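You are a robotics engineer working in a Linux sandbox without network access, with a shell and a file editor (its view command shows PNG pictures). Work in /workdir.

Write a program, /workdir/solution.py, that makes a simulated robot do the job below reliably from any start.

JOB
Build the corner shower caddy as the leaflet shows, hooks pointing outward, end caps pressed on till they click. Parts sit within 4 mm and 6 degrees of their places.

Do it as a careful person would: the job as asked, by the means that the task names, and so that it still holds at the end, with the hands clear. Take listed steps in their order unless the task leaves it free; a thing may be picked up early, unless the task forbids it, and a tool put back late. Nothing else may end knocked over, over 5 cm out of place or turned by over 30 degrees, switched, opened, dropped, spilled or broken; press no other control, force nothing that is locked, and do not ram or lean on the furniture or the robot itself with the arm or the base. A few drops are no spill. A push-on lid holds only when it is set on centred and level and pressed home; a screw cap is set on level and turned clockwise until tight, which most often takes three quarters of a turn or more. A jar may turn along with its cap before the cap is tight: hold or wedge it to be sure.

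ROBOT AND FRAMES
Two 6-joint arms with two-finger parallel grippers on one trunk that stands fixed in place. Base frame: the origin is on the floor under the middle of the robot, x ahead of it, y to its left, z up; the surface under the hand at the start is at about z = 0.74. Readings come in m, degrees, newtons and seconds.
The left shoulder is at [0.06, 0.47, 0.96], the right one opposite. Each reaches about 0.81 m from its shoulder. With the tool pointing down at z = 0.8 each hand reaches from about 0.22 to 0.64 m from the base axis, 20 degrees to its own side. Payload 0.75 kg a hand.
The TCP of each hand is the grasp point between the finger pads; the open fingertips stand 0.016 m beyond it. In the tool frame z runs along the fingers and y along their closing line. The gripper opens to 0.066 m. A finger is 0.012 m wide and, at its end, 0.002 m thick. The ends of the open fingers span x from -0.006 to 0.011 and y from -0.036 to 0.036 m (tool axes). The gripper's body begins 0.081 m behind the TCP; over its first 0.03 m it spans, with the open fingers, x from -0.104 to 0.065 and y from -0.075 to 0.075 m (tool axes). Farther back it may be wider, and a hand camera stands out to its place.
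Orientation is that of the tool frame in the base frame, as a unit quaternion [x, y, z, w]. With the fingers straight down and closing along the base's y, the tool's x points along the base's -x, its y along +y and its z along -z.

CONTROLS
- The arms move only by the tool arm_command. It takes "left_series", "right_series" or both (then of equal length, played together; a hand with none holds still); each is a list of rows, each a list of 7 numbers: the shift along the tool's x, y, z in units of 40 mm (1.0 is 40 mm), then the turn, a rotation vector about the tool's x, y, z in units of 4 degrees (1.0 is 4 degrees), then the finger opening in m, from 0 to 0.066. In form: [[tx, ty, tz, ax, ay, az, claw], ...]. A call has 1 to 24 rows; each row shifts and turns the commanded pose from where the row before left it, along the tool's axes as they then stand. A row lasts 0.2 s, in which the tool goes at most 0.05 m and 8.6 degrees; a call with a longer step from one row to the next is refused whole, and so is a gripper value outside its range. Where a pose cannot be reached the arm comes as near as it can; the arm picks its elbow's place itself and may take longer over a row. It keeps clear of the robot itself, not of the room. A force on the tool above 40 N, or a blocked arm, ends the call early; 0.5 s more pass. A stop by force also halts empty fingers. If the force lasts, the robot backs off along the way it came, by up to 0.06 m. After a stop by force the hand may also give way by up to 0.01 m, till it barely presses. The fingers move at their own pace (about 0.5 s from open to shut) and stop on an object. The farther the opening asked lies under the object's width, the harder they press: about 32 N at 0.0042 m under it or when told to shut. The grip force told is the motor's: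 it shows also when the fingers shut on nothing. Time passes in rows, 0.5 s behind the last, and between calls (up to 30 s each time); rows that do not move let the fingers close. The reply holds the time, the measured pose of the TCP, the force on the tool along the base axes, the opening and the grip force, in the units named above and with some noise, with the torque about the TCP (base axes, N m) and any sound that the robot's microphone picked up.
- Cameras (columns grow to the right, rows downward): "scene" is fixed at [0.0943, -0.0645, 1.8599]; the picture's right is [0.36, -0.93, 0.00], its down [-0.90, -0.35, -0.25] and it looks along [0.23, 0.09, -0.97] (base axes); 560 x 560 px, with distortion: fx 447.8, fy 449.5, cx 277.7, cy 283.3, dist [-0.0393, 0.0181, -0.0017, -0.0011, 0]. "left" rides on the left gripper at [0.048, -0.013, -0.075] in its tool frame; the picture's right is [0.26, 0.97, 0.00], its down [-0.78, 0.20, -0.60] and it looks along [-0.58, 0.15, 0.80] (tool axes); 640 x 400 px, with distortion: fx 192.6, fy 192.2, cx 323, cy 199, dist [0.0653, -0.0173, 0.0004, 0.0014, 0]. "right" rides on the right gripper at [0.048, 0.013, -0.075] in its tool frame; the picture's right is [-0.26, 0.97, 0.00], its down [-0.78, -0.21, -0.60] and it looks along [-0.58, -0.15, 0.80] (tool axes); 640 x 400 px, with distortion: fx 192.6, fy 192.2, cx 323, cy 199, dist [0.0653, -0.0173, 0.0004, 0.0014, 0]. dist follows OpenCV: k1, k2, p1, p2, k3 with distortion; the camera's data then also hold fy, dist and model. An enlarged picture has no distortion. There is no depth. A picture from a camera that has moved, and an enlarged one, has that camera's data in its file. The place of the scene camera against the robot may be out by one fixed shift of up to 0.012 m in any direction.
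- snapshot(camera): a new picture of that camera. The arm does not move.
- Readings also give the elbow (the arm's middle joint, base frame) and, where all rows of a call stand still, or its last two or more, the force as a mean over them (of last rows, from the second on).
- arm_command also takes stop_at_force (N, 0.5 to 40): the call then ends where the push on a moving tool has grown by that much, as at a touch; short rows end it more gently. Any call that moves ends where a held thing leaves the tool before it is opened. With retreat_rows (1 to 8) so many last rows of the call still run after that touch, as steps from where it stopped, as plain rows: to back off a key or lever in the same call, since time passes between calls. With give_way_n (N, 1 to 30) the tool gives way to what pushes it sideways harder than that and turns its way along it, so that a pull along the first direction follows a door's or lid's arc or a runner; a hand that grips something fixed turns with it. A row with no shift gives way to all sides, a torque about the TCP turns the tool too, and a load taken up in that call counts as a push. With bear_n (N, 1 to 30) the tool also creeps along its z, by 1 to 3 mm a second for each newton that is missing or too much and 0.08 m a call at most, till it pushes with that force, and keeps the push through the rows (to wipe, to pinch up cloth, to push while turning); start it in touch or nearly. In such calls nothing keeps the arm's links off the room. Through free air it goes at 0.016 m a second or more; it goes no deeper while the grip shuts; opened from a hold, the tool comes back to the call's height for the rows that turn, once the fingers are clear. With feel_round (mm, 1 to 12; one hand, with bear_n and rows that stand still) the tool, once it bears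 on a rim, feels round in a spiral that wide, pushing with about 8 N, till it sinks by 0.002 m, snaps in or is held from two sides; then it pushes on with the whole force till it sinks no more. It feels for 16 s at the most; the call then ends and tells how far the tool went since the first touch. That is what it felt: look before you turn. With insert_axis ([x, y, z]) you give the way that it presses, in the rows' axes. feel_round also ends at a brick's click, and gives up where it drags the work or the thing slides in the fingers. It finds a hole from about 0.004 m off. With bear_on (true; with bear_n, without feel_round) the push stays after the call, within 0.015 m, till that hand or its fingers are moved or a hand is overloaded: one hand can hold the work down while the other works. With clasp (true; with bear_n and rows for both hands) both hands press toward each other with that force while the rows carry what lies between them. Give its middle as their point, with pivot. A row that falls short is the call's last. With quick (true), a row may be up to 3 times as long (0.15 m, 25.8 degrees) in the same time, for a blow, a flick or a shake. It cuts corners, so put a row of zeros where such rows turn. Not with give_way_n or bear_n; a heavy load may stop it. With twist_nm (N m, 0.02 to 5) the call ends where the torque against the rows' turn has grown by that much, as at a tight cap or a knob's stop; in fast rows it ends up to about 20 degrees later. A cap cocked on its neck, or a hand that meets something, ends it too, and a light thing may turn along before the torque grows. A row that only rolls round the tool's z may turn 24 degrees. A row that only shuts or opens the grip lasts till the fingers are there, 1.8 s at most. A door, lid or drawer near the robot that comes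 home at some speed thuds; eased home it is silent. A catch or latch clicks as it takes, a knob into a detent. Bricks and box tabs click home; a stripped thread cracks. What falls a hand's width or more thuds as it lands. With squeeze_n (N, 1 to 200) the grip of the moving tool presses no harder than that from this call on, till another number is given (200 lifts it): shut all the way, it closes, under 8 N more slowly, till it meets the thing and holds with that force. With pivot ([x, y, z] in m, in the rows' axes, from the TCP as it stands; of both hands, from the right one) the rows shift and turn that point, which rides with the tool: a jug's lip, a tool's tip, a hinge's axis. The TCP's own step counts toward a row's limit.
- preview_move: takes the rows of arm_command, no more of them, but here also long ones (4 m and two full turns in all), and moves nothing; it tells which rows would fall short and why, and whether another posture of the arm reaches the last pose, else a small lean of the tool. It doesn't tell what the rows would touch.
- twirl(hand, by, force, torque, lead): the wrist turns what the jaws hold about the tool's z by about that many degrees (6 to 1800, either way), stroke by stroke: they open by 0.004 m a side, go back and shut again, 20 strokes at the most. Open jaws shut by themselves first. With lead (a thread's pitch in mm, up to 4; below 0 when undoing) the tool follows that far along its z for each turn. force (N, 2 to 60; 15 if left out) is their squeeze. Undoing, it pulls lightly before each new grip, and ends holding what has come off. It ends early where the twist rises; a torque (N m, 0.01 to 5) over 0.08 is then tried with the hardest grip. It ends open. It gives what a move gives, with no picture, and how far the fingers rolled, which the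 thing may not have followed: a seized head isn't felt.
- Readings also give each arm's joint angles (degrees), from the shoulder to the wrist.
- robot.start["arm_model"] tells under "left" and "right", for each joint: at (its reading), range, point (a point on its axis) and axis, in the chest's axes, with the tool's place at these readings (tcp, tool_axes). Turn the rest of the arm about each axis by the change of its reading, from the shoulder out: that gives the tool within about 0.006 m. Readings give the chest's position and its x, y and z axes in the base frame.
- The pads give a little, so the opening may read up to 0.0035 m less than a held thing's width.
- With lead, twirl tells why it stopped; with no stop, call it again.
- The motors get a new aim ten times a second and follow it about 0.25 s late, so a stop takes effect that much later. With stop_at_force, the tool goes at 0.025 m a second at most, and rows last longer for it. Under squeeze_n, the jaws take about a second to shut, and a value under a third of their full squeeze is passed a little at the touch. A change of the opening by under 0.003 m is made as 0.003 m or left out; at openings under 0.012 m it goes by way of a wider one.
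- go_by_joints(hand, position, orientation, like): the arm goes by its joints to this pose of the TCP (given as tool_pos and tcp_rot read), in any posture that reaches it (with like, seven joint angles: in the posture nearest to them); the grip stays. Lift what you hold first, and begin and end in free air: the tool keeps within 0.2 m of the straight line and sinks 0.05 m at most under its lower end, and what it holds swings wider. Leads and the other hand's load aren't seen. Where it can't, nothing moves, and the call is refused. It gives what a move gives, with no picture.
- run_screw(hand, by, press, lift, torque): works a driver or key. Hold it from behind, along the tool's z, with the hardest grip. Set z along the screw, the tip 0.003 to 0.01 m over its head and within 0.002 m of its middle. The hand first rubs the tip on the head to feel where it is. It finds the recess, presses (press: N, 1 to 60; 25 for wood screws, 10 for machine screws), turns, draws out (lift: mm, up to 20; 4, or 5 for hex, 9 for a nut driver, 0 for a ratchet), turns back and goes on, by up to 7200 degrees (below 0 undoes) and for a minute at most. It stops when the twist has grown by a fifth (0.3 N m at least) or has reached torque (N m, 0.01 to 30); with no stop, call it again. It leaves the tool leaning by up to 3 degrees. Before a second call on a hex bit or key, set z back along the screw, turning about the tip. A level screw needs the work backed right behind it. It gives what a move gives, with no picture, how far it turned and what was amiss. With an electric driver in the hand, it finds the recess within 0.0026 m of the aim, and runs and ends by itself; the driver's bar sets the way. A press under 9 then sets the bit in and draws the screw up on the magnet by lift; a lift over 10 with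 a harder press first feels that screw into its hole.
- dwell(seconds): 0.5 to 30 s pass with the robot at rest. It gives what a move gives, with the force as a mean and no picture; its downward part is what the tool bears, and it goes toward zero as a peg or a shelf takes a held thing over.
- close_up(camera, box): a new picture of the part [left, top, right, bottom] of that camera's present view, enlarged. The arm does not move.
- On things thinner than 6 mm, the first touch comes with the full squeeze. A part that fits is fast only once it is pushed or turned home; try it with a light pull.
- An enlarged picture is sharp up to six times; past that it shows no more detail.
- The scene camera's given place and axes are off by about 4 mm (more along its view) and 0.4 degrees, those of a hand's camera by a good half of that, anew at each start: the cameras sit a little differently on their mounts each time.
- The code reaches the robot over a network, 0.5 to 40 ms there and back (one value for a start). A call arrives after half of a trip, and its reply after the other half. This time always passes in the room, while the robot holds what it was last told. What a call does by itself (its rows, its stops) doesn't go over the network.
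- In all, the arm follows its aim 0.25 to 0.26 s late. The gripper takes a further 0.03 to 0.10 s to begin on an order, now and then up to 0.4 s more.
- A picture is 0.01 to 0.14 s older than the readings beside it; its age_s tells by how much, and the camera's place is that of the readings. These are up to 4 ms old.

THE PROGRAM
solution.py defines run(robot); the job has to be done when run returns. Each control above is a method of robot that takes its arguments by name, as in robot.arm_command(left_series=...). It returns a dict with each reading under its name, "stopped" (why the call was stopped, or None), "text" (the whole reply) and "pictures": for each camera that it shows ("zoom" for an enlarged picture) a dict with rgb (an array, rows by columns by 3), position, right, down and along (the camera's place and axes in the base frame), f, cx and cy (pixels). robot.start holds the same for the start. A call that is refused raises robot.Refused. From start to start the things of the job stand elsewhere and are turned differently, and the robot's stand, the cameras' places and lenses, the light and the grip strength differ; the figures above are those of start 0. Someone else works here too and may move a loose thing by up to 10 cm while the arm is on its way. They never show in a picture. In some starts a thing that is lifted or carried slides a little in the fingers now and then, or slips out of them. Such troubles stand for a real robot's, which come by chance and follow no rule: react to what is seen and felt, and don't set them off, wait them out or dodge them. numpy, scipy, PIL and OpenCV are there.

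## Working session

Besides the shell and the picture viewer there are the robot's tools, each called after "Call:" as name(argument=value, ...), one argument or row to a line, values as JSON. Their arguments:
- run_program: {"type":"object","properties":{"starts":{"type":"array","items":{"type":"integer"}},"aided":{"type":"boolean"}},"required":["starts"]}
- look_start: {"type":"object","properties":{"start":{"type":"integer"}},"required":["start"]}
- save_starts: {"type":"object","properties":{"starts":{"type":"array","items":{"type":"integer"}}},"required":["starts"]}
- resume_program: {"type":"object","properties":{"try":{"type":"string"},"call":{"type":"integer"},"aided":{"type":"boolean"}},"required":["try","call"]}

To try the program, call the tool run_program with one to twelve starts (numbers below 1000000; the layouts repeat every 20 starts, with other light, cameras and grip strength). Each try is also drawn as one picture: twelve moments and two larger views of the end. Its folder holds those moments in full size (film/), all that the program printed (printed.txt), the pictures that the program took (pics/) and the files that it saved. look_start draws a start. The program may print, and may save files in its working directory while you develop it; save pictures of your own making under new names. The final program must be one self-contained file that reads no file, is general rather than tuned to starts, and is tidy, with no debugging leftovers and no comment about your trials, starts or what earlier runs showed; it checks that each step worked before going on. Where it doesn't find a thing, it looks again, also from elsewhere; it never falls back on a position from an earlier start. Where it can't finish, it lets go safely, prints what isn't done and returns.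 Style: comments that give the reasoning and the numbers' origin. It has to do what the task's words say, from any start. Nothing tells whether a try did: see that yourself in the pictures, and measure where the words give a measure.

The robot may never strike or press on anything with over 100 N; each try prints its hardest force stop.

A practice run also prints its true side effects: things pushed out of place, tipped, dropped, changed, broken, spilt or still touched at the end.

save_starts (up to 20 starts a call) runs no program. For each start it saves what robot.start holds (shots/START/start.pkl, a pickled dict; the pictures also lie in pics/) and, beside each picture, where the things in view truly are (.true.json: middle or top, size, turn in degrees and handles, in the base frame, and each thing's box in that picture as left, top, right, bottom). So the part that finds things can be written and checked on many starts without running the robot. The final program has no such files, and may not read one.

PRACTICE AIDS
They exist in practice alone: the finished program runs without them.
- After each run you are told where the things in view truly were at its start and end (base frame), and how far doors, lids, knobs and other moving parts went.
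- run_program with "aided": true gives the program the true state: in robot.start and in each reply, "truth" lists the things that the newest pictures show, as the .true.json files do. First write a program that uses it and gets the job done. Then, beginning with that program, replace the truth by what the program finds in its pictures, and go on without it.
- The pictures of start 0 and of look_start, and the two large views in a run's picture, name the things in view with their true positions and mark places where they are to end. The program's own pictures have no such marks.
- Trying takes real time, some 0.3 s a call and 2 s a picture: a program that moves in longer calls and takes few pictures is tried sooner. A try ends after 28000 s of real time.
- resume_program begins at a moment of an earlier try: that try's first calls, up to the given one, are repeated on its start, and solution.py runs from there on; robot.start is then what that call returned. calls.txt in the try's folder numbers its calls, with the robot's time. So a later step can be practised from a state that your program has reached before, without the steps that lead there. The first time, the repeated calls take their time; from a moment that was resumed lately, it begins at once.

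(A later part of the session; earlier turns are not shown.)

```bash
cd /workdir && for s in 039_start59 037_start48; do echo == $s; awk '/FIT drip pan/{f=1} /FIT long leg/{f=0} f' runs/$s/log.txt | grep -v "travel\|review" | cut -c1-170 | tail -26; done; ls runs/039_start59/v | grep drip
```

```text
== 039_start59
123  248 FIT drip pan
123  249  choose drip pan 6.98 ('left', (array([ 0.,  0., 16.]), 10, 56))
127  255    match ['drip pan'] [0.86]
127  255   look pick drip pan [0.86] rest [0.]
127  255   truth drip pan [-6.42  2.58  0.02] yaw -0.16 tilt 0.19 0
130  257   at grasp [-1.55 -0.43 -0.78]
131  258   width 54.7 56 [-0.31 -1.07 -1.03] 33.0
136  267    match ['drip pan'] [0.84]
136  267   look hover drip pan [0.86 0.8 ] rest [0.87 0.84]
136  267   truth drip pan [-5.21  2.99 -0.16] yaw 0.48 tilt 0.94 1
136  267   hover [ 6.85 18.78  1.04  0.25] grip [-0.79 -0.04 -1.57  0.01 -0.76  0.35] width 54.7
143  275    match ['drip pan'] [0.82]
143  275   look hover drip pan [0.79 0.73] rest [0.85 0.88]
143  275   truth drip pan [-5.87  2.54  0.11] yaw -0.09 tilt 0.36 1
143  275   hover [0.91 0.96 0.34 0.17] grip [-0.92 -0.08 -1.8  -0.5  -1.26  0.46] width 54.7
145  277     lower 6 [ 0.59 -1.05  6.28] [0.8, -0.7, 4.0]
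146  278     lower 3 [ 0.3  -1.43  5.8 ] [-0.5, 2.1, 8.7]
147  279     lower -2 [ 0.21 -1.52  2.82] [-1.1, 1.6, 9.0]
152  282    match ['drip pan'] [0.78]
152  282   look check drip pan [0.76 0.63] rest [0.87 0.83]
152  282   truth drip pan [-4.98  3.82 -3.09] yaw 0.27 tilt 2.14 4
152  282   CHECK drip pan [1.64 0.16 2.05 0.68]
== 037_start48
144  272 FIT drip pan
144  273  choose drip pan 6.21 ('left', (array([ 0.,  0., 16.]), 10, 56))
147  276    match ['drip pan'] [0.82]
147  276   look pick drip pan [0.82] rest [0.]
147  276   truth drip pan [ 5.08 -0.18  0.01] yaw 0.07 tilt 0.15 0
150  282   at grasp [ 1.15 -0.72  1.06]
151  283   width 54.7 56 [ 1.08 -0.6   1.02] 32.0
156  291    match ['drip pan'] [0.82]
156  291   look hover drip pan [0.76 0.79] rest [0.87 0.86]
156  291   truth drip pan [ 2.4  -3.28 -0.54] yaw -0.56 tilt 0.98 2
156  292   hover [ 5.11 18.38  0.95  0.04] grip [ 0.33  0.04  0.64  1.1   0.   -0.09] width 54.7
163  299    match ['drip pan'] [0.8]
163  299   look hover drip pan [0.78 0.65] rest [0.86 0.87]
163  299   truth drip pan [ 2.44 -2.32 -0.02] yaw -0.41 tilt 0.71 2
163  299   hover [0.53 0.88 0.63 0.13] grip [ 0.45  0.09  0.47  1.96  0.28 -0.39] width 54.7
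164  300     lower 6 [-1.12 -0.63  5.1 ] [3.3, -6.3, -3.6]
165  301     lower 3 [-0.87 -0.64  5.11] [0.6, 1.1, 6.6]
166  302     lower -2 [-0.55 -0.42  3.32] [-1.5, 5.1, 11.9]
171  305    match ['drip pan'] [0.85]
171  305   look check drip pan [0.83 0.83] rest [0.9  0.85]
171  305   truth drip pan [ 3.06 -2.6  -0.29] yaw -0.93 tilt 1.39 0
171  305   CHECK drip pan [0.55 0.37 1.47 0.33]
0089a_pick_drip_pan.jpg
0097a_hover_drip_pan.jpg
0127a_pick_drip_pan.jpg
0136a_hover_drip_pan.jpg
0136b_hover_drip_pan.jpg
0143a_hover_drip_pan.jpg
0143b_hover_drip_pan.jpg
0152a_check_drip_pan.jpg
0152b_check_drip_pan.jpg
0461a_check_drip_pan.jpg
0461b_check_drip_pan.jpg
```

```bash
cd /workdir && export OMP_NUM_THREADS=1; cat > /tmp/t.py <<'EOF'
import sys;sys.path.insert(0,'/workdir/dev')
from why import *
ims=[]
for n in (143,152):
    b,(views,t)=m.dev.unsnap(f'/workdir/runs/039_start59/v/{n:04d}_look.pkl',None)
    print([k for k in vars(views[0])])
    row=[]
    for v in views:
        im=v.rgb if hasattr(v,'rgb') else v.image
        im=np.asarray(im,np.float32)
        row.append(np.uint8(255*np.clip(im/ (255 if im.max()>2 else 1),0,1)**0.5)[...,::-1])
    ims.append(np.hstack(row))
    ims.append(np.hstack([cv2.resize(cv2.imread(f),row[0].shape[1::-1]) for f in sorted(glob.glob(f'/workdir/runs/039_start59/v/{n:04d}[ab]*jpg'))]))
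cv2.imwrite('/tmp/m.png',np.vstack([cv2.resize(i,(1280,400)) for i in ims]))
EOF
python3 /tmp/t.py
```

```text
['camera', 'f', 'centre', 'rgb', 'size', 'valid', 'cache']
['camera', 'f', 'centre', 'rgb', 'size', 'valid', 'cache']
```

View /tmp/m.png

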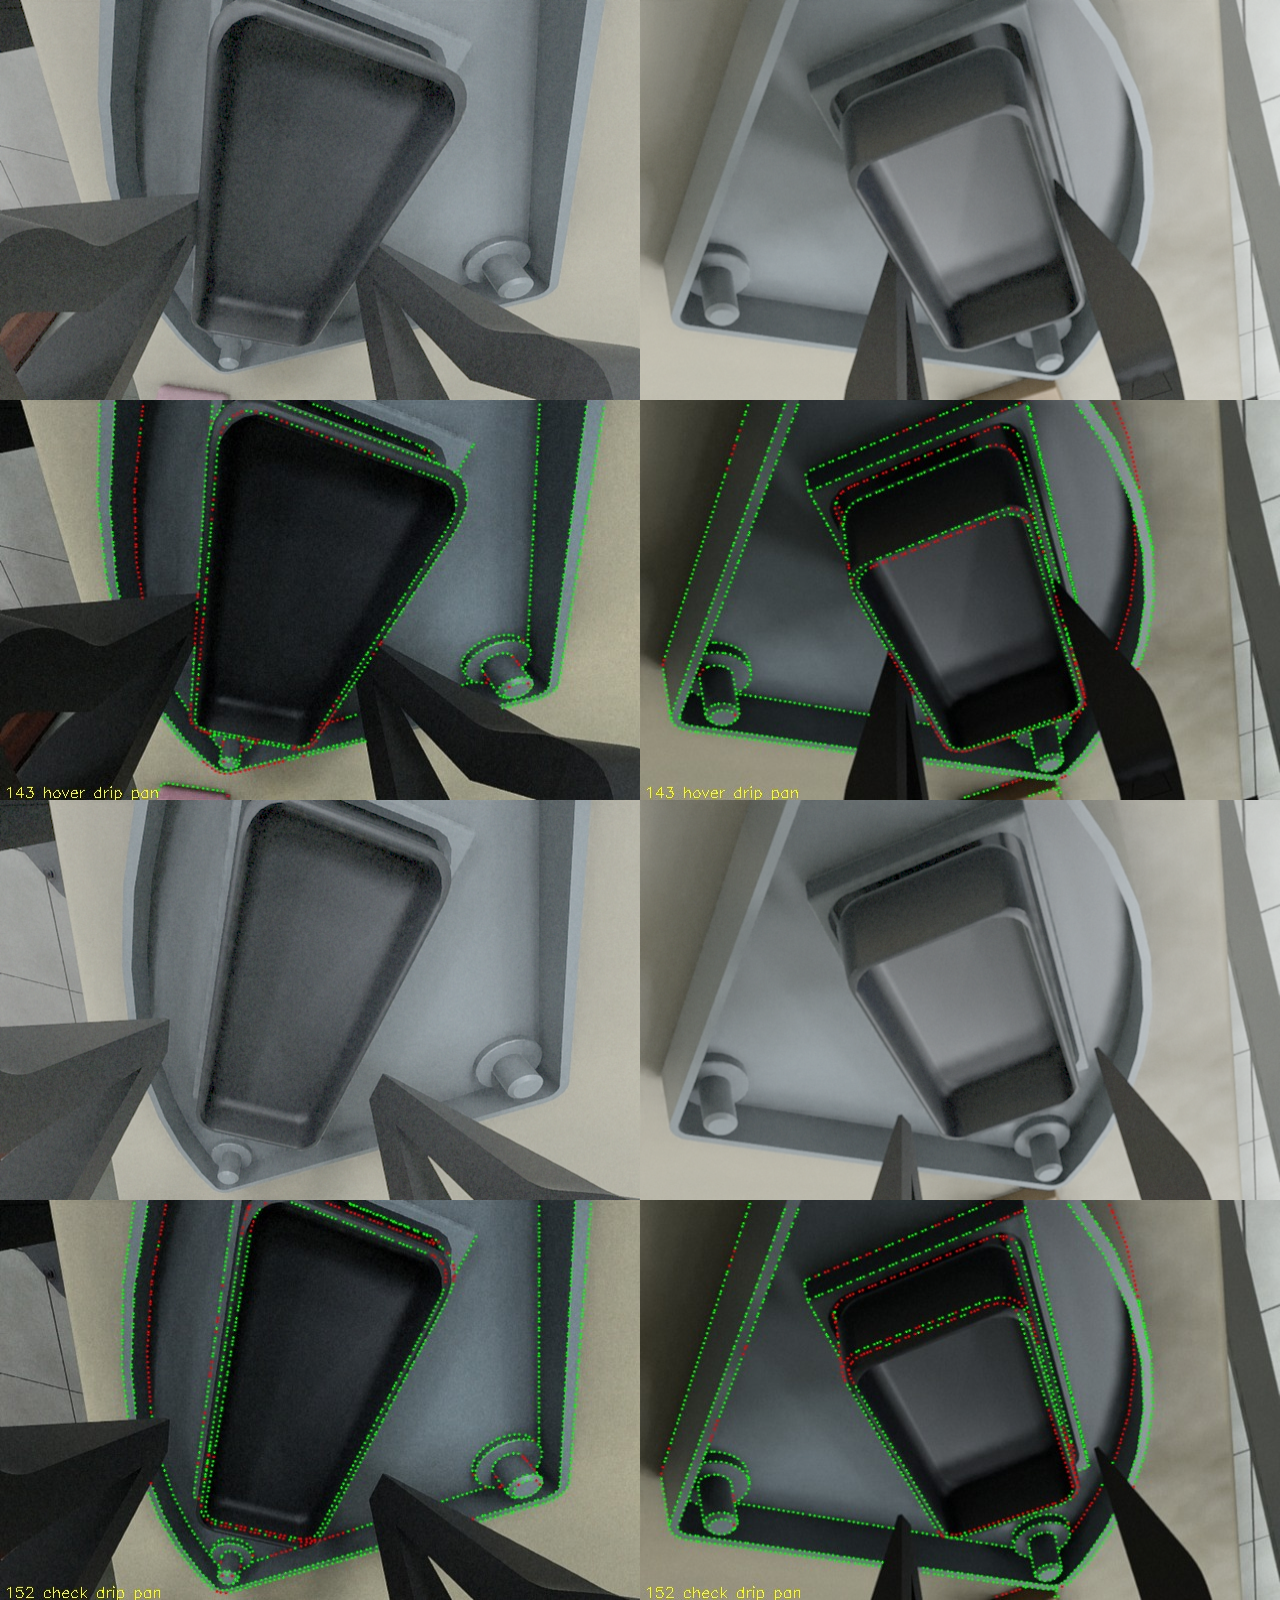

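```bash
cd /workdir && export OMP_NUM_THREADS=1; cat > dev/tpan.py <<'EOF'
import sys,re;sys.path.insert(0,'/workdir/dev')
from why import *
m.dev.quiet=True
np.set_printoptions(suppress=True,linewidth=200,precision=2)
for d in sorted(glob.glob('/workdir/runs/03[789]*')):
    for l in open(d+'/log.txt'):
        g=re.match(r' *(\d+) +\d+ +look check drip pan',l)
        if not g: continue
        n=int(g[1])
        try: b,(views,t)=m.dev.unsnap(f'{d}/v/{n:04d}_look.pkl',None)
        except Exception as e: print(e);continue
        s=b.estimate.save();out=[]
        oth=[o for o in b.group(b.base) if o is not t]
        for enough in (.72,.99):
            b.estimate.restore(s)
            a=b.match(views,b.known(),[t],oth,enough=enough)
            P=b.base.T@shift(0,DRIP_SEAT_Y,BASE_FEET+TRAY_FLOOR)
            out.append(f'{a:.2f} {b.agreement(views,[t]):.2f} {to_vector(inv(P)@t.T@(turn("z",180) if abs(yaw_of(inv(P)@t.T))>90 else np.eye(4)))/spread(1,1,1,1)}')
        print(d[-11:],n,*out,flush=True)
EOF
timeout 560 python3 dev/tpan.py
```

```text
37_start103 164 0.83 0.80 [-0.27 -0.6  -0.3   1.34 -0.17  0.14] 0.83 0.80 [-0.27 -0.6  -0.25  1.36 -0.24  0.12]
37_start104 158 0.82 0.84 [ 0.81 -0.34 -0.01 -1.71  0.13  0.31] 0.82 0.84 [ 0.81 -0.34 -0.01 -1.71  0.13  0.31]
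037_start47 207 0.86 0.88 [-0.09 -0.66 -0.43  0.26 -0.14  0.01] 0.86 0.88 [-0.09 -0.66 -0.43  0.26 -0.14  0.01]
037_start48 171 0.85 0.83 [ 0.25 -0.49 -0.37  1.37 -0.53 -0.33] 0.86 0.84 [ 0.25 -0.49 -0.37  1.35 -0.52 -0.33]
037_start49 173 0.84 0.83 [-0.45 -0.99 -0.63 -0.27  0.21  0.02] 0.85 0.85 [-0.34 -0.63 -0.83  1.5  -0.03 -0.08]
037_start50 162 0.87 0.87 [-0.43 -0.76 -0.45 -0.27 -0.01  0.32] 0.87 0.87 [-0.43 -0.76 -0.45 -0.27 -0.01  0.32]
037_start51 200 0.83 0.85 [ 0.24 -1.08 -0.21 -1.56  0.07  0.19] 0.83 0.85 [ 0.24 -1.08 -0.21 -1.56  0.07  0.19]
38_start104 156 0.80 0.81 [ 0.92 -0.98 -0.2  -2.1   0.09  0.44] 0.80 0.81 [ 0.92 -0.96 -0.22 -2.08  0.12  0.45]
038_start50 176 0.83 0.81 [ 0.62 -0.29 -0.2   0.48  0.2   0.02] 0.83 0.81 [ 0.62 -0.29 -0.2   0.48  0.2   0.02]
038_start51 235 0.83 0.82 [ 1.42 -0.85  0.17 -1.92 -0.35 -0.05] 0.83 0.82 [ 1.42 -0.85  0.17 -1.92 -0.35 -0.05]
038_start52 155 0.87 0.87 [-0.12 -0.94 -0.52  0.76 -0.16 -0.12] 0.87 0.88 [-0.1  -0.92 -0.55  0.87 -0.19 -0.12]
038_start53 157 0.85 0.87 [ 0.07 -0.71 -0.35 -0.9   0.02  0.47] 0.86 0.88 [ 0.08 -0.71 -0.36 -0.93  0.01  0.47]
038_start54 178 0.87 0.85 [ 0.52  0.   -0.38  0.74  0.    0.03] 0.87 0.85 [ 0.52  0.   -0.38  0.74  0.    0.03]
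038_start55 147 0.87 0.87 [ 0.43 -0.5  -0.49  0.91 -0.23 -0.14] 0.87 0.87 [ 0.43 -0.51 -0.48  0.89 -0.21 -0.15]
038_start56 139 0.82 0.79 [ 0.71 -0.63 -0.09 -2.24 -0.25  0.42] 0.82 0.80 [ 0.75 -0.63 -0.07 -2.22 -0.26  0.41]
039_start57 153 0.82 0.80 [ 0.69 -0.33 -0.38  0.23  0.19  0.  ] 0.84 0.83 [ 0.31 -0.32 -0.41  0.2  -0.   -0.01]
039_start58 151 0.83 0.80 [ 0.45 -0.1  -0.33  0.37  0.01 -0.01] 0.83 0.80 [ 0.45 -0.12 -0.32  0.31  0.02  0.  ]
039_start59 152 0.78 0.70 [ 1.56  0.49 -0.16 -1.01 -1.79  0.68] 0.84 0.82 [ 2.26 -0.27  3.06  0.74 -4.05  0.31]
039_start59 461 0.85 0.81 [ 0.76  0.09 -0.42  0.02  1.63  1.75] 0.85 0.81 [ 0.76  0.09 -0.42  0.02  1.63  1.75]
039_start80 141 0.84 0.84 [ 0.52  0.66 -0.09  1.15 -0.29 -0.08] 0.84 0.84 [ 0.51  0.64 -0.09  1.12 -0.28 -0.08]
039_start81 161 0.85 0.82 [-0.91 -0.41 -0.4   0.65 -0.46 -0.31] 0.87 0.87 [-0.22 -0.72 -0.3  -0.89  0.14 -0.26]
039_start82 148 0.84 0.84 [ 0.48 -0.28 -0.35  0.61 -0.1  -0.31] 0.84 0.84 [ 0.48 -0.28 -0.35  0.62 -0.11 -0.31]
039_start86 160 0.84 0.85 [-0.14 -0.01 -0.24 -0.84  0.16 -0.13] 0.84 0.86 [-0.15  0.03 -0.23 -0.6   0.09 -0.15]
039_start87 147 0.83 0.81 [-0.08 -0.18 -0.22 -1.22  0.28  0.56] 0.84 0.82 [-0.07 -0.16 -0.21 -1.15  0.25  0.55]
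```

```bash
cd /workdir && export OMP_NUM_THREADS=1; cat > /tmp/t.py <<'EOF'
import sys;sys.path.insert(0,'/workdir/dev')
from why import *
m.dev.quiet=True
ims=[]
for d,n in (('038_start56',139),('038_start104',156)):
    b,(views,t)=m.dev.unsnap(f'/workdir/runs/{d}/v/{n:04d}_look.pkl',None)
    row=[]
    for v in views:
        im=np.asarray(v.rgb,np.float32)
        px=v.pixels(apply(inv(v.T)@t.T,t.cloud));lo=np.maximum(px.min(0)-20,0).astype(int);hi=(px.max(0)+20).astype(int)
        im=np.uint8(255*np.clip(im/140,0,1)**0.6)[lo[1]:hi[1],lo[0]:hi[0],::-1]
        row.append(cv2.resize(im,(640,760),interpolation=cv2.INTER_CUBIC))
    ims.append(np.hstack(row))
cv2.imwrite('/tmp/m.png',np.vstack(ims))
EOF
python3 /tmp/t.py; sed -n 1,193p dev/s1_geom.py | sed -n 95,193p
```

```text
def wrap(degrees, period=360.0):
    return (degrees + period / 2) % period - period / 2


def spread(xy, z, tilt, yaw):
    """Standard deviations of a pose, given in millimetres and degrees."""
    return np.array([xy * MM, xy * MM, z * MM, tilt * DEG, tilt * DEG, yaw * DEG])


# ---------------------------------------------------------------------------
# Shapes: every solid is a stack of rings joined by quads, in millimetres
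# ---------------------------------------------------------------------------

class Solid:
    """Rings run anticlockwise, and follow each other up the outside and down the inside."""

    CREASE = np.cos(35 * DEG)  # faces that meet more sharply than this show a line

    def __init__(self, rings, colour, at=np.eye(4)):
        rings = np.asarray(rings, float)
        n, k = rings.shape[:2]
        self.colour = colour
        self.vertices = apply(at, rings.reshape(-1, 3) * MM)
        corner = np.arange(n * k).reshape(n, k)
        beside = np.roll(corner, -1, 1)
        self.quads = np.stack([corner[:-1], beside[:-1], beside[1:], corner[1:]], -1).reshape(-1, 4)
        if np.linalg.det(at) < 0:
            self.quads = self.quads[:, ::-1]
        a, b, c, d = self.vertices[self.quads].transpose(1, 0, 2)
        self.normals = unit(np.cross(c - a, d - b))
        self.offsets = np.sum(self.normals * (a + b + c + d) / 4, 1)
        face = corner[:-1]
        round_faces = np.stack([np.r_[face[:1], face], np.r_[face, face[-1:]]], -1)
        upward_faces = np.stack([face, np.roll(face, 1, 1)], -1)
        self.edge_faces = np.r_[round_faces.reshape(-1, 2), upward_faces.reshape(-1, 2)]
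        self.edges = np.r_[np.stack([corner, beside], -1).reshape(-1, 2),
                           np.stack([corner[:-1], corner[1:]], -1).reshape(-1, 2)]
        one, two = self.edge_faces.T
        self.crease = (one == two) | (np.sum(self.normals[one] * self.normals[two], 1) < self.CREASE)
        # Points a millimetre apart on every edge; a view picks those that it sees as lines.
        start, end = self.vertices[self.edges].transpose(1, 0, 2)
        count = np.ceil(length(end - start) / MM - 1e-6).astype(int)
        self.point_edge = np.repeat(np.arange(len(count)), count)
        rank = np.arange(count.sum()) - np.repeat(np.cumsum(count) - count, count)
        self.steps = (end - start)[self.point_edge] / count[self.point_edge, None]
        self.points = start[self.point_edge] + self.steps * (rank[:, None] + 0.5)


def surface(solids, step):
    """Points about a step (mm) apart all over the solids, to reckon clearances with."""
    points = []
    for solid in solids:
        for a, b, c, d in solid.vertices[solid.quads]:
            u, v = (np.linspace(0, 1, 2 + int(max(length(one), length(two)) / (step * MM)))
                    for one, two in ((b - a, c - d), (d - a, c - b)))
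            u, v = u[:, None, None], v[:, None]
            points.append(((a + u * (b - a)) * (1 - v) + (d + u * (c - d)) * v).reshape(-1, 3))
    points = np.concatenate(points)
    return points[np.unique(np.round(points / (0.7 * step * MM)), axis=0, return_index=True)[1]]


def level(outline, z):
    return np.c_[outline, np.full(len(outline), z)]


def hub(ring):
    """The ring drawn together to its middle, which closes a solid."""
    return np.tile(np.mean(ring, 0), (len(ring), 1))


def closed(rings):
    return [hub(rings[0]), *rings, hub(rings[-1])]


def lathe(profile, sides=28):
    angle = np.arange(sides) * 2 * np.pi / sides
    return [level(r * np.c_[np.cos(angle), np.sin(angle)], z) for r, z in profile]


def oblong(x, y, radius=0.0, steps=4):
    """Outline of a rectangle with rounded corners."""
    points = []
    for quarter, (sx, sy) in enumerate([(1, 1), (-1, 1), (-1, -1), (1, -1)]):
        angle = (quarter + np.linspace(0, 1, steps + 1)) * np.pi / 2
        points.append(np.c_[sx * (x / 2 - radius) + radius * np.cos(angle),
                            sy * (y / 2 - radius) + radius * np.sin(angle)])
    return np.concatenate(points)


def block(xs, ys, zs, radius=0.0, steps=2):
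    """Rings of a box between the given limits, with all edges rounded."""
    steps = steps if radius else 0
    angle = np.linspace(0, np.pi / 2, steps + 1)
    inset, rise = radius * (1 - np.sin(angle)), radius * (1 - np.cos(angle))
    profile = [*zip(inset, zs[0] + rise), *zip(inset[::-1], zs[1] - rise[::-1])]
    return closed([level(oblong(np.ptp(xs) - 2 * d, np.ptp(ys) - 2 * d, radius - d, steps)
                         + [np.mean(xs), np.mean(ys)], z) for d, z in profile])
```

View /tmp/m.png

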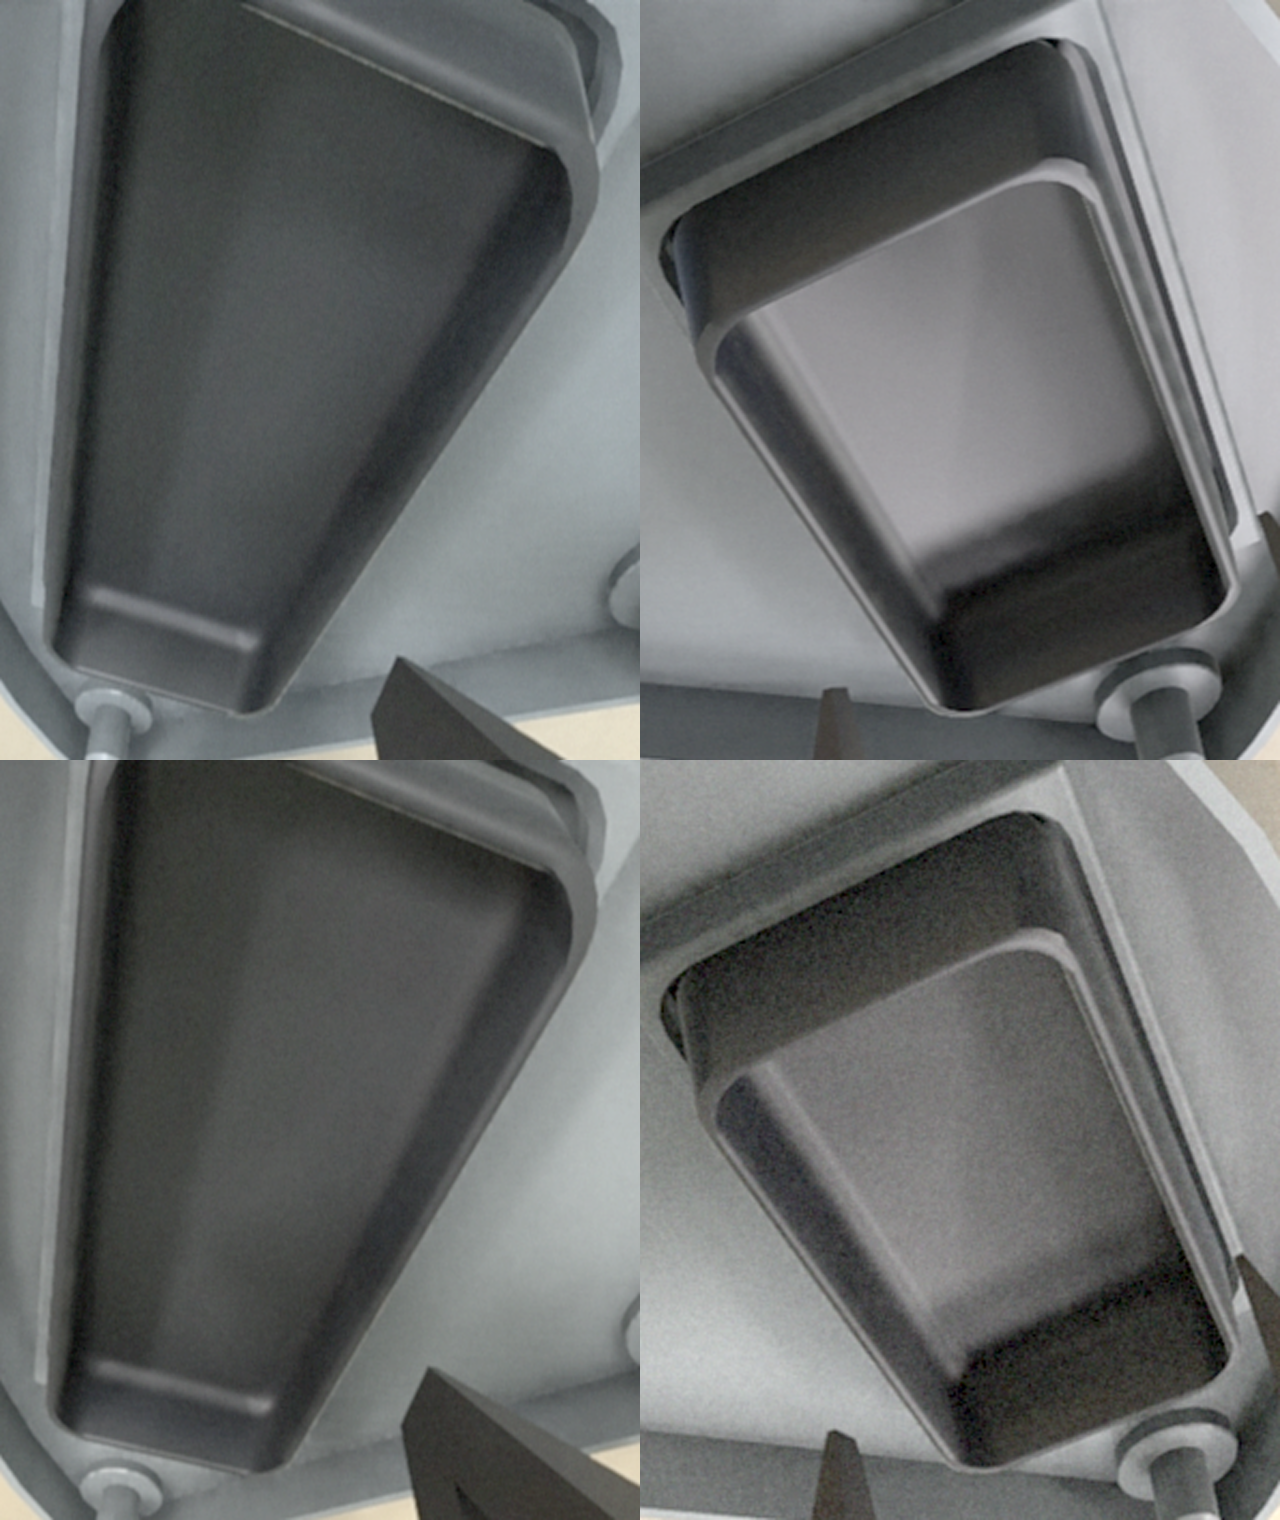

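```bash
cd /workdir && cp -r dev backup/dev_039 && export OMP_NUM_THREADS=1 && python3 - <<'EOF'
import sys;sys.path.insert(0,'dev')
from sub import *
sub(W,'''        if judged[0] == [self.grid]:  # most of its edges fit just as well a fin or two farther on
            most, best = [best_after(best[0], fins) for fins in (1, -1, 2, -2)][-1]
''','''        if judged[0] == [self.grid]:
            # Most of its edges fit just as well a fin or two farther on, and can pull a camera along with them.
            self.estimate.restore(start)
            self.estimate.fit(self.sights(views, [thing for thing in wanted if thing is not self.grid]), reaches)
            most, best = best_after(self.estimate.state)
            most, best = [best_after(best[0], fins) for fins in (1, -1, 2, -2)][-1]
''')
EOF
cat > dev/tgrid2.py <<'EOF'
import sys,re;sys.path.insert(0,'/workdir/dev')
from why import *
m.dev.quiet=True
np.set_printoptions(suppress=True,linewidth=200,precision=2)
for d in sorted(glob.glob('/workdir/runs/'+sys.argv[1])):
    C={c[0]:c[3] for c in harness.calls(d)};k=0
    for l in open(d+'/log.txt'):
        g=re.match(r' *(\d+) +\d+ +look hover drain grid \[\S+ +\S+ *\]',l)
        if not g: continue
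        n=int(g[1]);k+=1
        if k>3: break
        b,(views,t)=m.dev.unsnap(f'{d}/v/{n:04d}_look.pkl',None)
        if len(views)<2: continue
        tr={t['name']:np.array(t['centre']) for k in (n-1,n) for t in C[k].get('truth',[])}
        a=b.match(views,b.known(),[t],b.group(b.base),enough=.72)
        est=apply(t.T,np.array([0,0,.0125]))-apply(b.soap_pan.T,np.array([0,0,.01]))
        print(d[-11:],n,np.array(m.dev.fits),(est-(tr['drain grid']-tr['soap pan']))*1e3 if 'soap pan' in tr else None,np.array([b.agreement([v],[t]) for v in views]),flush=True)
EOF
(timeout 560 python3 dev/tgrid2.py '039*' > /tmp/a.txt &  timeout 560 python3 dev/tgrid2.py '038*' > /tmp/b.txt; wait); cat /tmp/a.txt /tmp/b.txt
```

```text
039_start57 694 [0.82 0.82 0.75 0.74 0.71 0.69] [-0.64 -0.45  0.72] [0.67 0.96]
039_start57 701 [0.85 0.85 0.77 0.75 0.74 0.58] [-0.39  0.46  0.08] [0.73 0.96]
039_start57 731 [0.8  0.8  0.71 0.71 0.66 0.66] [0.53 1.02 0.48] [0.75 0.9 ]
039_start58 656 [0.79 0.81 0.72 0.71 0.69 0.57] [-0.28 -1.5   1.01] [0.59 0.94]
039_start58 660 [0.8  0.8  0.79 0.72 0.74 0.56] [ 0.26  5.43 -1.68] [0.61 0.91]
039_start58 667 [0.81 0.81 0.8  0.72 0.74 0.57] [-0.25  6.91 -1.77] [0.59 0.9 ]
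039_start59 683 [0.83 0.83 0.76 0.77 0.69 0.72] [-0.01  0.07  0.4 ] [0.72 0.97]
039_start59 687 [0.89 0.89 0.79 0.81 0.72 0.76] [-0.04  0.95  1.15] [0.86 0.97]
039_start80 671 [0.85 0.85 0.79 0.77 0.73 0.62] [ 0.18 -0.33 -0.26] [0.69 0.94]
039_start80 678 [0.88 0.88 0.81 0.79 0.76 0.61] [ 0.49 -0.95  0.32] [0.84 0.95]
039_start81 672 [0.88 0.88 0.79 0.8  0.64 0.74] [-0.68  0.21 -0.12] [0.86 0.97]
039_start81 676 [0.9  0.9  0.78 0.81 0.63 0.78] [-0.22  0.19 -0.02] [0.95 0.97]
039_start82 647 [0.83 0.84 0.74 0.74 0.71 0.69] [ 0.27 -0.47  0.19] [0.63 0.96]
039_start82 652 [0.86 0.86 0.78 0.76 0.74 0.71] [-0.01 -0.5   0.6 ] [0.71 0.97]
039_start86 701 [0.85 0.85 0.76 0.76 0.7  0.71] [ 0.52 -0.44  0.15] [0.8  0.97]
039_start86 709 [0.89 0.89 0.79 0.79 0.72 0.75] [ 0.23 -0.11  0.21] [0.93 0.98]
039_start86 737 [0.87 0.87 0.76 0.79 0.7  0.73] [-0.04  0.06  0.3 ] [0.87 0.97]
039_start87 608 [0.88 0.88 0.78 0.79 0.73 0.74] [ 0.31 -0.05  0.27] [0.88 0.96]
039_start87 613 [0.9  0.9  0.78 0.81 0.71 0.77] [-0.04 -0.06  0.34] [0.92 0.97]
38_start104 656 [0.85 0.85 0.77 0.76 0.73 0.71] [ 0.16 -0.25  0.49] [0.73 0.96]
38_start104 664 [0.86 0.86 0.79 0.76 0.77 0.7 ] [ 0.03 -0.01 -0.15] [0.73 0.97]
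038_start50 792 [0.89 0.89 0.8  0.8  0.76 0.65] [-0.26 -0.4   0.44] [0.85 0.97]
038_start50 797 [0.89 0.89 0.81 0.78 0.77 0.63] [-0.5  -0.42  0.45] [0.89 0.97]
038_start51 787 [0.88 0.88 0.79 0.78 0.74 0.71] [1.07 0.24 0.02] [0.9  0.97]
038_start51 793 [0.89 0.89 0.81 0.79 0.78 0.73] [ 0.48  0.3  -0.36] [0.88 0.97]
038_start52 644 [0.83 0.83 0.76 0.75 0.71 0.72] [ 0.25 -0.58 -0.08] [0.68 0.96]
038_start52 651 [0.87 0.87 0.8  0.81 0.69 0.76] [ 0.08 -0.34 -0.2 ] [0.76 0.96]
038_start53 636 [0.88 0.88 0.78 0.76 0.75 0.71] [ 0.24  0.06 -0.09] [0.89 0.95]
038_start53 640 [0.89 0.89 0.79 0.78 0.77 0.72] [ 0.34  0.16 -0.17] [0.92 0.96]
038_start54 654 [0.89 0.89 0.8  0.79 0.74 0.72] [-0.77  0.28 -0.07] [0.89 0.97]
038_start54 658 [0.9  0.9  0.8  0.79 0.77 0.72] [-1.    0.44 -0.44] [0.91 0.97]
038_start55 602 [0.89 0.89 0.8  0.78 0.75 0.72] [ 0.09 -0.62 -0.18] [0.89 0.97]
038_start55 607 [0.9  0.9  0.82 0.79 0.77 0.6 ] [ 0.23 -0.46 -0.25] [0.89 0.98]
038_start56 657 [0.85 0.85 0.76 0.77 0.7  0.73] [ 0.59 -0.49 -0.16] [0.7  0.97]
038_start56 662 [0.86 0.86 0.78 0.79 0.72 0.76] [ 0.06 -0.44 -0.47] [0.75 0.98]
```

```bash
cd /workdir && export OMP_NUM_THREADS=1; cat > /tmp/t.py <<'EOF'
import sys,re;sys.path.insert(0,'/workdir/dev')
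from why import *
m.dev.quiet=True
np.set_printoptions(suppress=True,linewidth=200,precision=2)
d='/workdir/runs/039_start58';C={c[0]:c[3] for c in harness.calls(d)}
for n in (656,667,683,715,772):
  for k in (0,2,4):
    b,(views,t)=m.dev.unsnap(f'{d}/v/{n:04d}_look.pkl',None)
    for a in b.arms: a.hand.loosen(np.r_[0*LASTING,k*PASSING])
    tr={t['name']:np.array(t['centre']) for k in (n-1,n) for t in C[k].get('truth',[])}
    a=b.match(views,b.known(),[t],b.group(b.base),enough=.72)
    est=apply(t.T,np.array([0,0,.0125]))-apply(b.soap_pan.T,np.array([0,0,.01]))
    print(n,k,np.array(m.dev.fits),(est-(tr['drain grid']-tr['soap pan']))*1e3,np.array([b.agreement([v],[t]) for v in views]),flush=True)
EOF
timeout 500 python3 /tmp/t.py
```

```text
656 0 [0.79 0.81 0.72 0.72 0.69 0.57] [-0.28 -1.5   1.01] [0.59 0.94]
656 2 [0.77 0.83 0.74 0.72 0.69 0.58] [-0.24 -1.48  1.  ] [0.66 0.94]
656 4 [0.77 0.83 0.74 0.72 0.71 0.58] [-0.23 -1.49  0.99] [0.66 0.94]
667 0 [0.81 0.81 0.79 0.72 0.75 0.57] [-0.26  6.9  -1.77] [0.58 0.91]
667 2 [0.79 0.79 0.77 0.72 0.74 0.57] [-0.17  6.99 -1.74] [0.55 0.9 ]
667 4 [0.79 0.78 0.77 0.73 0.72 0.57] [-0.18  6.93 -1.77] [0.56 0.9 ]
683 0 [0.81 0.81 0.81 0.72 0.75 0.58] [ 1.03  6.44 -1.12] [0.59 0.91]
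683 2 [0.81 0.81 0.8  0.71 0.75 0.56] [ 1.01  6.46 -1.12] [0.59 0.91]
683 4 [0.81 0.81 0.8  0.7  0.74 0.57] [ 1.02  6.43 -1.12] [0.59 0.91]
715 0 [0.81 0.81 0.79 0.72 0.74 0.58] [-0.16  5.94 -2.13] [0.6 0.9]
715 2 [0.81 0.8  0.79 0.73 0.74 0.58] [-0.15  5.94 -2.11] [0.6 0.9]
715 4 [0.8  0.8  0.79 0.73 0.74 0.58] [-0.16  5.94 -2.1 ] [0.59 0.9 ]
772 0 [0.8  0.8  0.8  0.72 0.74 0.59] [ 0.56 -2.35 -1.27] [0.74 0.84]
772 2 [0.8  0.8  0.8  0.72 0.74 0.59] [ 0.59 -2.39 -1.27] [0.74 0.84]
772 4 [0.8  0.8  0.8  0.72 0.74 0.57] [ 0.59 -2.4  -1.28] [0.74 0.84]
```

```bash
cd /workdir && export OMP_NUM_THREADS=1; python3 - <<'EOF'
import sys;sys.path.insert(0,'dev')
from sub import *
sub(W,'''            self.estimate.fit(self.sights(views, [thing for thing in wanted if thing is not self.grid]), reaches)
''','''            self.estimate.fit([(view, [body for body in wanted if body is not self.grid or body.rides_on(view.camera.parent)],
                                others) for view, _, others in sights], reaches)
''')
EOF
sed -i 's/for a in b.arms: a.hand.loosen(np.r_\[0\*LASTING,k\*PASSING\])/for a in b.arms: a.grip.loosen(k*IN_GRIP\/4)/' /tmp/t.py; timeout 500 python3 /tmp/t.py
```

```text
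656 0 [0.79 0.81 0.72 0.71 0.69 0.57] [-0.28 -1.5   1.01] [0.6  0.94]
656 2 [0.79 0.81 0.72 0.72 0.69 0.57] [-0.27 -1.48  1.03] [0.59 0.94]
656 4 [0.79 0.81 0.72 0.71 0.69 0.57] [-0.28 -1.5   1.01] [0.59 0.94]
667 0 [0.81 0.85 0.77 0.75 0.74 0.69] [-0.49  0.74  0.72] [0.68 0.94]
667 2 [0.81 0.85 0.77 0.75 0.74 0.58] [-0.49  0.74  0.73] [0.68 0.94]
667 4 [0.81 0.85 0.77 0.75 0.74 0.58] [-0.49  0.75  0.73] [0.68 0.94]
683 0 [0.81 0.86 0.79 0.76 0.75 0.59] [0.87 0.52 1.34] [0.77 0.93]
683 2 [0.81 0.86 0.79 0.76 0.73 0.59] [0.88 0.52 1.34] [0.77 0.93]
683 4 [0.81 0.86 0.79 0.75 0.73 0.59] [0.89 0.5  1.33] [0.77 0.93]
715 0 [0.81 0.84 0.76 0.74 0.73 0.59] [-0.35 -0.23  0.34] [0.7  0.92]
715 2 [0.81 0.84 0.76 0.74 0.73 0.59] [-0.35 -0.25  0.33] [0.7  0.92]
715 4 [0.81 0.84 0.76 0.74 0.73 0.57] [-0.35 -0.26  0.32] [0.69 0.92]
772 0 [0.8  0.85 0.78 0.76 0.74 0.61] [0.21 0.74 0.99] [0.76 0.92]
772 2 [0.8  0.85 0.78 0.76 0.74 0.61] [0.2  0.74 0.98] [0.76 0.92]
772 4 [0.8  0.85 0.78 0.76 0.74 0.62] [0.2  0.72 0.97] [0.76 0.92]
```

```bash
cd /workdir && export OMP_NUM_THREADS=1; python3 - <<'EOF'
import sys;sys.path.insert(0,'dev')
from sub import *
cut(W,'''        if judged[0] == [self.grid]:
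''','''        self.estimate.restore(best)
''','''        if judged[0] == [self.grid]:
            # Most of its edges fit just as well a fin or two farther on. So it is also fitted
            # first by the hand that holds it alone, and then tried at each of those places.
            plain = [body for body in wanted if body is not self.grid]
            self.estimate.restore(start)
            self.estimate.fit([(view, bodies if self.grid.rides_on(view.camera.parent) else plain, others)
                               for view, bodies, others in sights], reaches)
            most, best = best_after(self.estimate.state)
            most, best = [best_after(best[0], fins) for fins in (1, -1, 2, -2)][-1]
''')
sub(W,'''others=()):
        """Take close looks''','''others=(), enough=0.72):
        """Take close looks''')
sub(W,'''if other is not thing], enough=0.72)''','''if other is not thing], enough=enough)''')
sub(T,'''views = bench.inspect(thing, bench.arms, others=bench.group(bench.base))''','''views = bench.inspect(thing, bench.arms, others=bench.group(bench.base), enough=0.85)''')
sub(T,'''        self.thing, self.done = None, False

    @property''','''        self.thing, self.done, name = None, False, things[0].name
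        # Limits to its deviation, well within the job's 4 mm and 6 degrees. A pan with one end on its
        # seat's rim is 3 mm high, a shelf that leans is cocked, and a hook leans 4 degrees of itself.
        self.limits = np.array([2.5, 2 if on and "pan" in name else 3, 2 if "shelf" in name else 5.3, 5])

    @property''')
cut(T,'''        """Well within the job's 4 mm''','''

class Handler''','''        return np.all(deviation(thing, thing.T, self.T) < self.limits)
''')
sub(T,'''    def insert(self, arm, T, place):
''','''    def insert(self, arm, T, place):
        """Lower the held thing into its seat. Returns whether it got there."""
''')
sub(T,'''        # A cap stops 2 mm short, on its catch.
        return self.lower(arm, T, arm.load_point, place.depth + 3, drop or -2) < drop + 3.5
''','''        short = self.lower(arm, T, arm.load_point, place.depth + 3, drop or -2) - drop
        # A cap stops 2 mm short, on its catch. What is dropped has no seat that would centre it.
        return short < place.limits[1] + 0.3 and not (drop and length(arm.miss(T, arm.load_point)[:2]) > 1.6)
''')
EOF
cat dev/sub.py; grep -n "judged\[0\] == " -A12 dev/s5_world.py; grep -n "def holds_well" -A6 dev/s6_task.py
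cat > dev/tcheck.py <<'EOF'
import sys,re,time;sys.path.insert(0,'/workdir/dev')
from why import *
m.dev.quiet=True
np.set_printoptions(suppress=True,linewidth=200,precision=2)
N=0;tt=np.zeros(2)
for d in sorted(glob.glob('/workdir/runs/'+sys.argv[1])):
    for l in open(d+'/log.txt'):
        g=re.match(r' *(\d+) +\d+ +look check ([a-z ]+) \[',l)
        if not g or g[2] in ('base','drip pan'): continue
        n=int(g[1])
        b,(views,t)=m.dev.unsnap(f'{d}/v/{n:04d}_look.pkl',None)
        s=b.estimate.save();out=[];L=inv(t.parent.T)@t.T
        oth=[o for o in b.group(b.base) if o is not t]
        for i,enough in enumerate((.72,.85)):
            b.estimate.restore(s);t0=time.process_time()
            a=b.match(views,b.known(),[t],oth,enough=enough);tt[i]+=time.process_time()-t0
            out.append(np.r_[a,deviation(t,t.T,t.parent.T@L)])
            if a>.85: out.append(out[0]);break
        N+=1
        if np.abs(out[0]-out[1]).max()>.4: print(d[-11:],n,t.name,*out,flush=True)
print(N,tt/N)
EOF
(timeout 570 python3 dev/tcheck.py '039_start5*' > /tmp/a.txt &  timeout 570 python3 dev/tcheck.py '039_start8[0126]' > /tmp/b.txt; wait); cat /tmp/a.txt /tmp/b.txt
```

```text
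def sub(f,a,b):
    s=open(f).read();assert s.count(a)==1,(f,a,s.count(a));open(f,'w').write(s.replace(a,b))
def cut(f,a,b,new):
    s=open(f).read();assert s.count(a)==1,(f,a);i=s.index(a);j=s.index(b,i);open(f,'w').write(s[:i]+new+s[j:])
G,P,V,A,W,T=['/workdir/dev/'+n+'.py' for n in ('s1_geom','s2_parts','s3_vision','s4_arm','s5_world','s6_task')]
199:        if judged[0] == [self.grid]:
200-            # Most of its edges fit just as well a fin or two farther on. So it is also fitted
201-            # first by the hand that holds it alone, and then tried at each of those places.
202-            plain = [body for body in wanted if body is not self.grid]
203-            self.estimate.restore(start)
204-            self.estimate.fit([(view, bodies if self.grid.rides_on(view.camera.parent) else plain, others)
205-                               for view, bodies, others in sights], reaches)
206-            most, best = best_after(self.estimate.state)
207-            most, best = [best_after(best[0], fins) for fins in (1, -1, 2, -2)][-1]
208-        self.estimate.restore(best)
209-        # A poor fit may be a false one, so it leaves much of the doubt.
210-        self.estimate.cov += np.clip((0.85 - most) / 0.4, 0, 1) ** 2 * (start[1] - best[1])
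211-        dev.note('   match', [getattr(t, 'name', 0) for t in judged[0]][:2], np.array([f[0] for f in fits]))  #D
155:    def holds_well(self, thing):
156-        return np.all(deviation(thing, thing.T, self.T) < self.limits)
157-
158-
159-class Handler:
160-    def __init__(self, bench):
161-        self.bench = bench
59 [1.   0.73]
77 [0.89 0.72]
```

```bash
cd /workdir && rm -f dev/resume.txt; python3 build.py && df -h . | tail -1 && du -sh runs
```

```text
/dev/vda        252G   16G   66G  19% /
14G	runs
```

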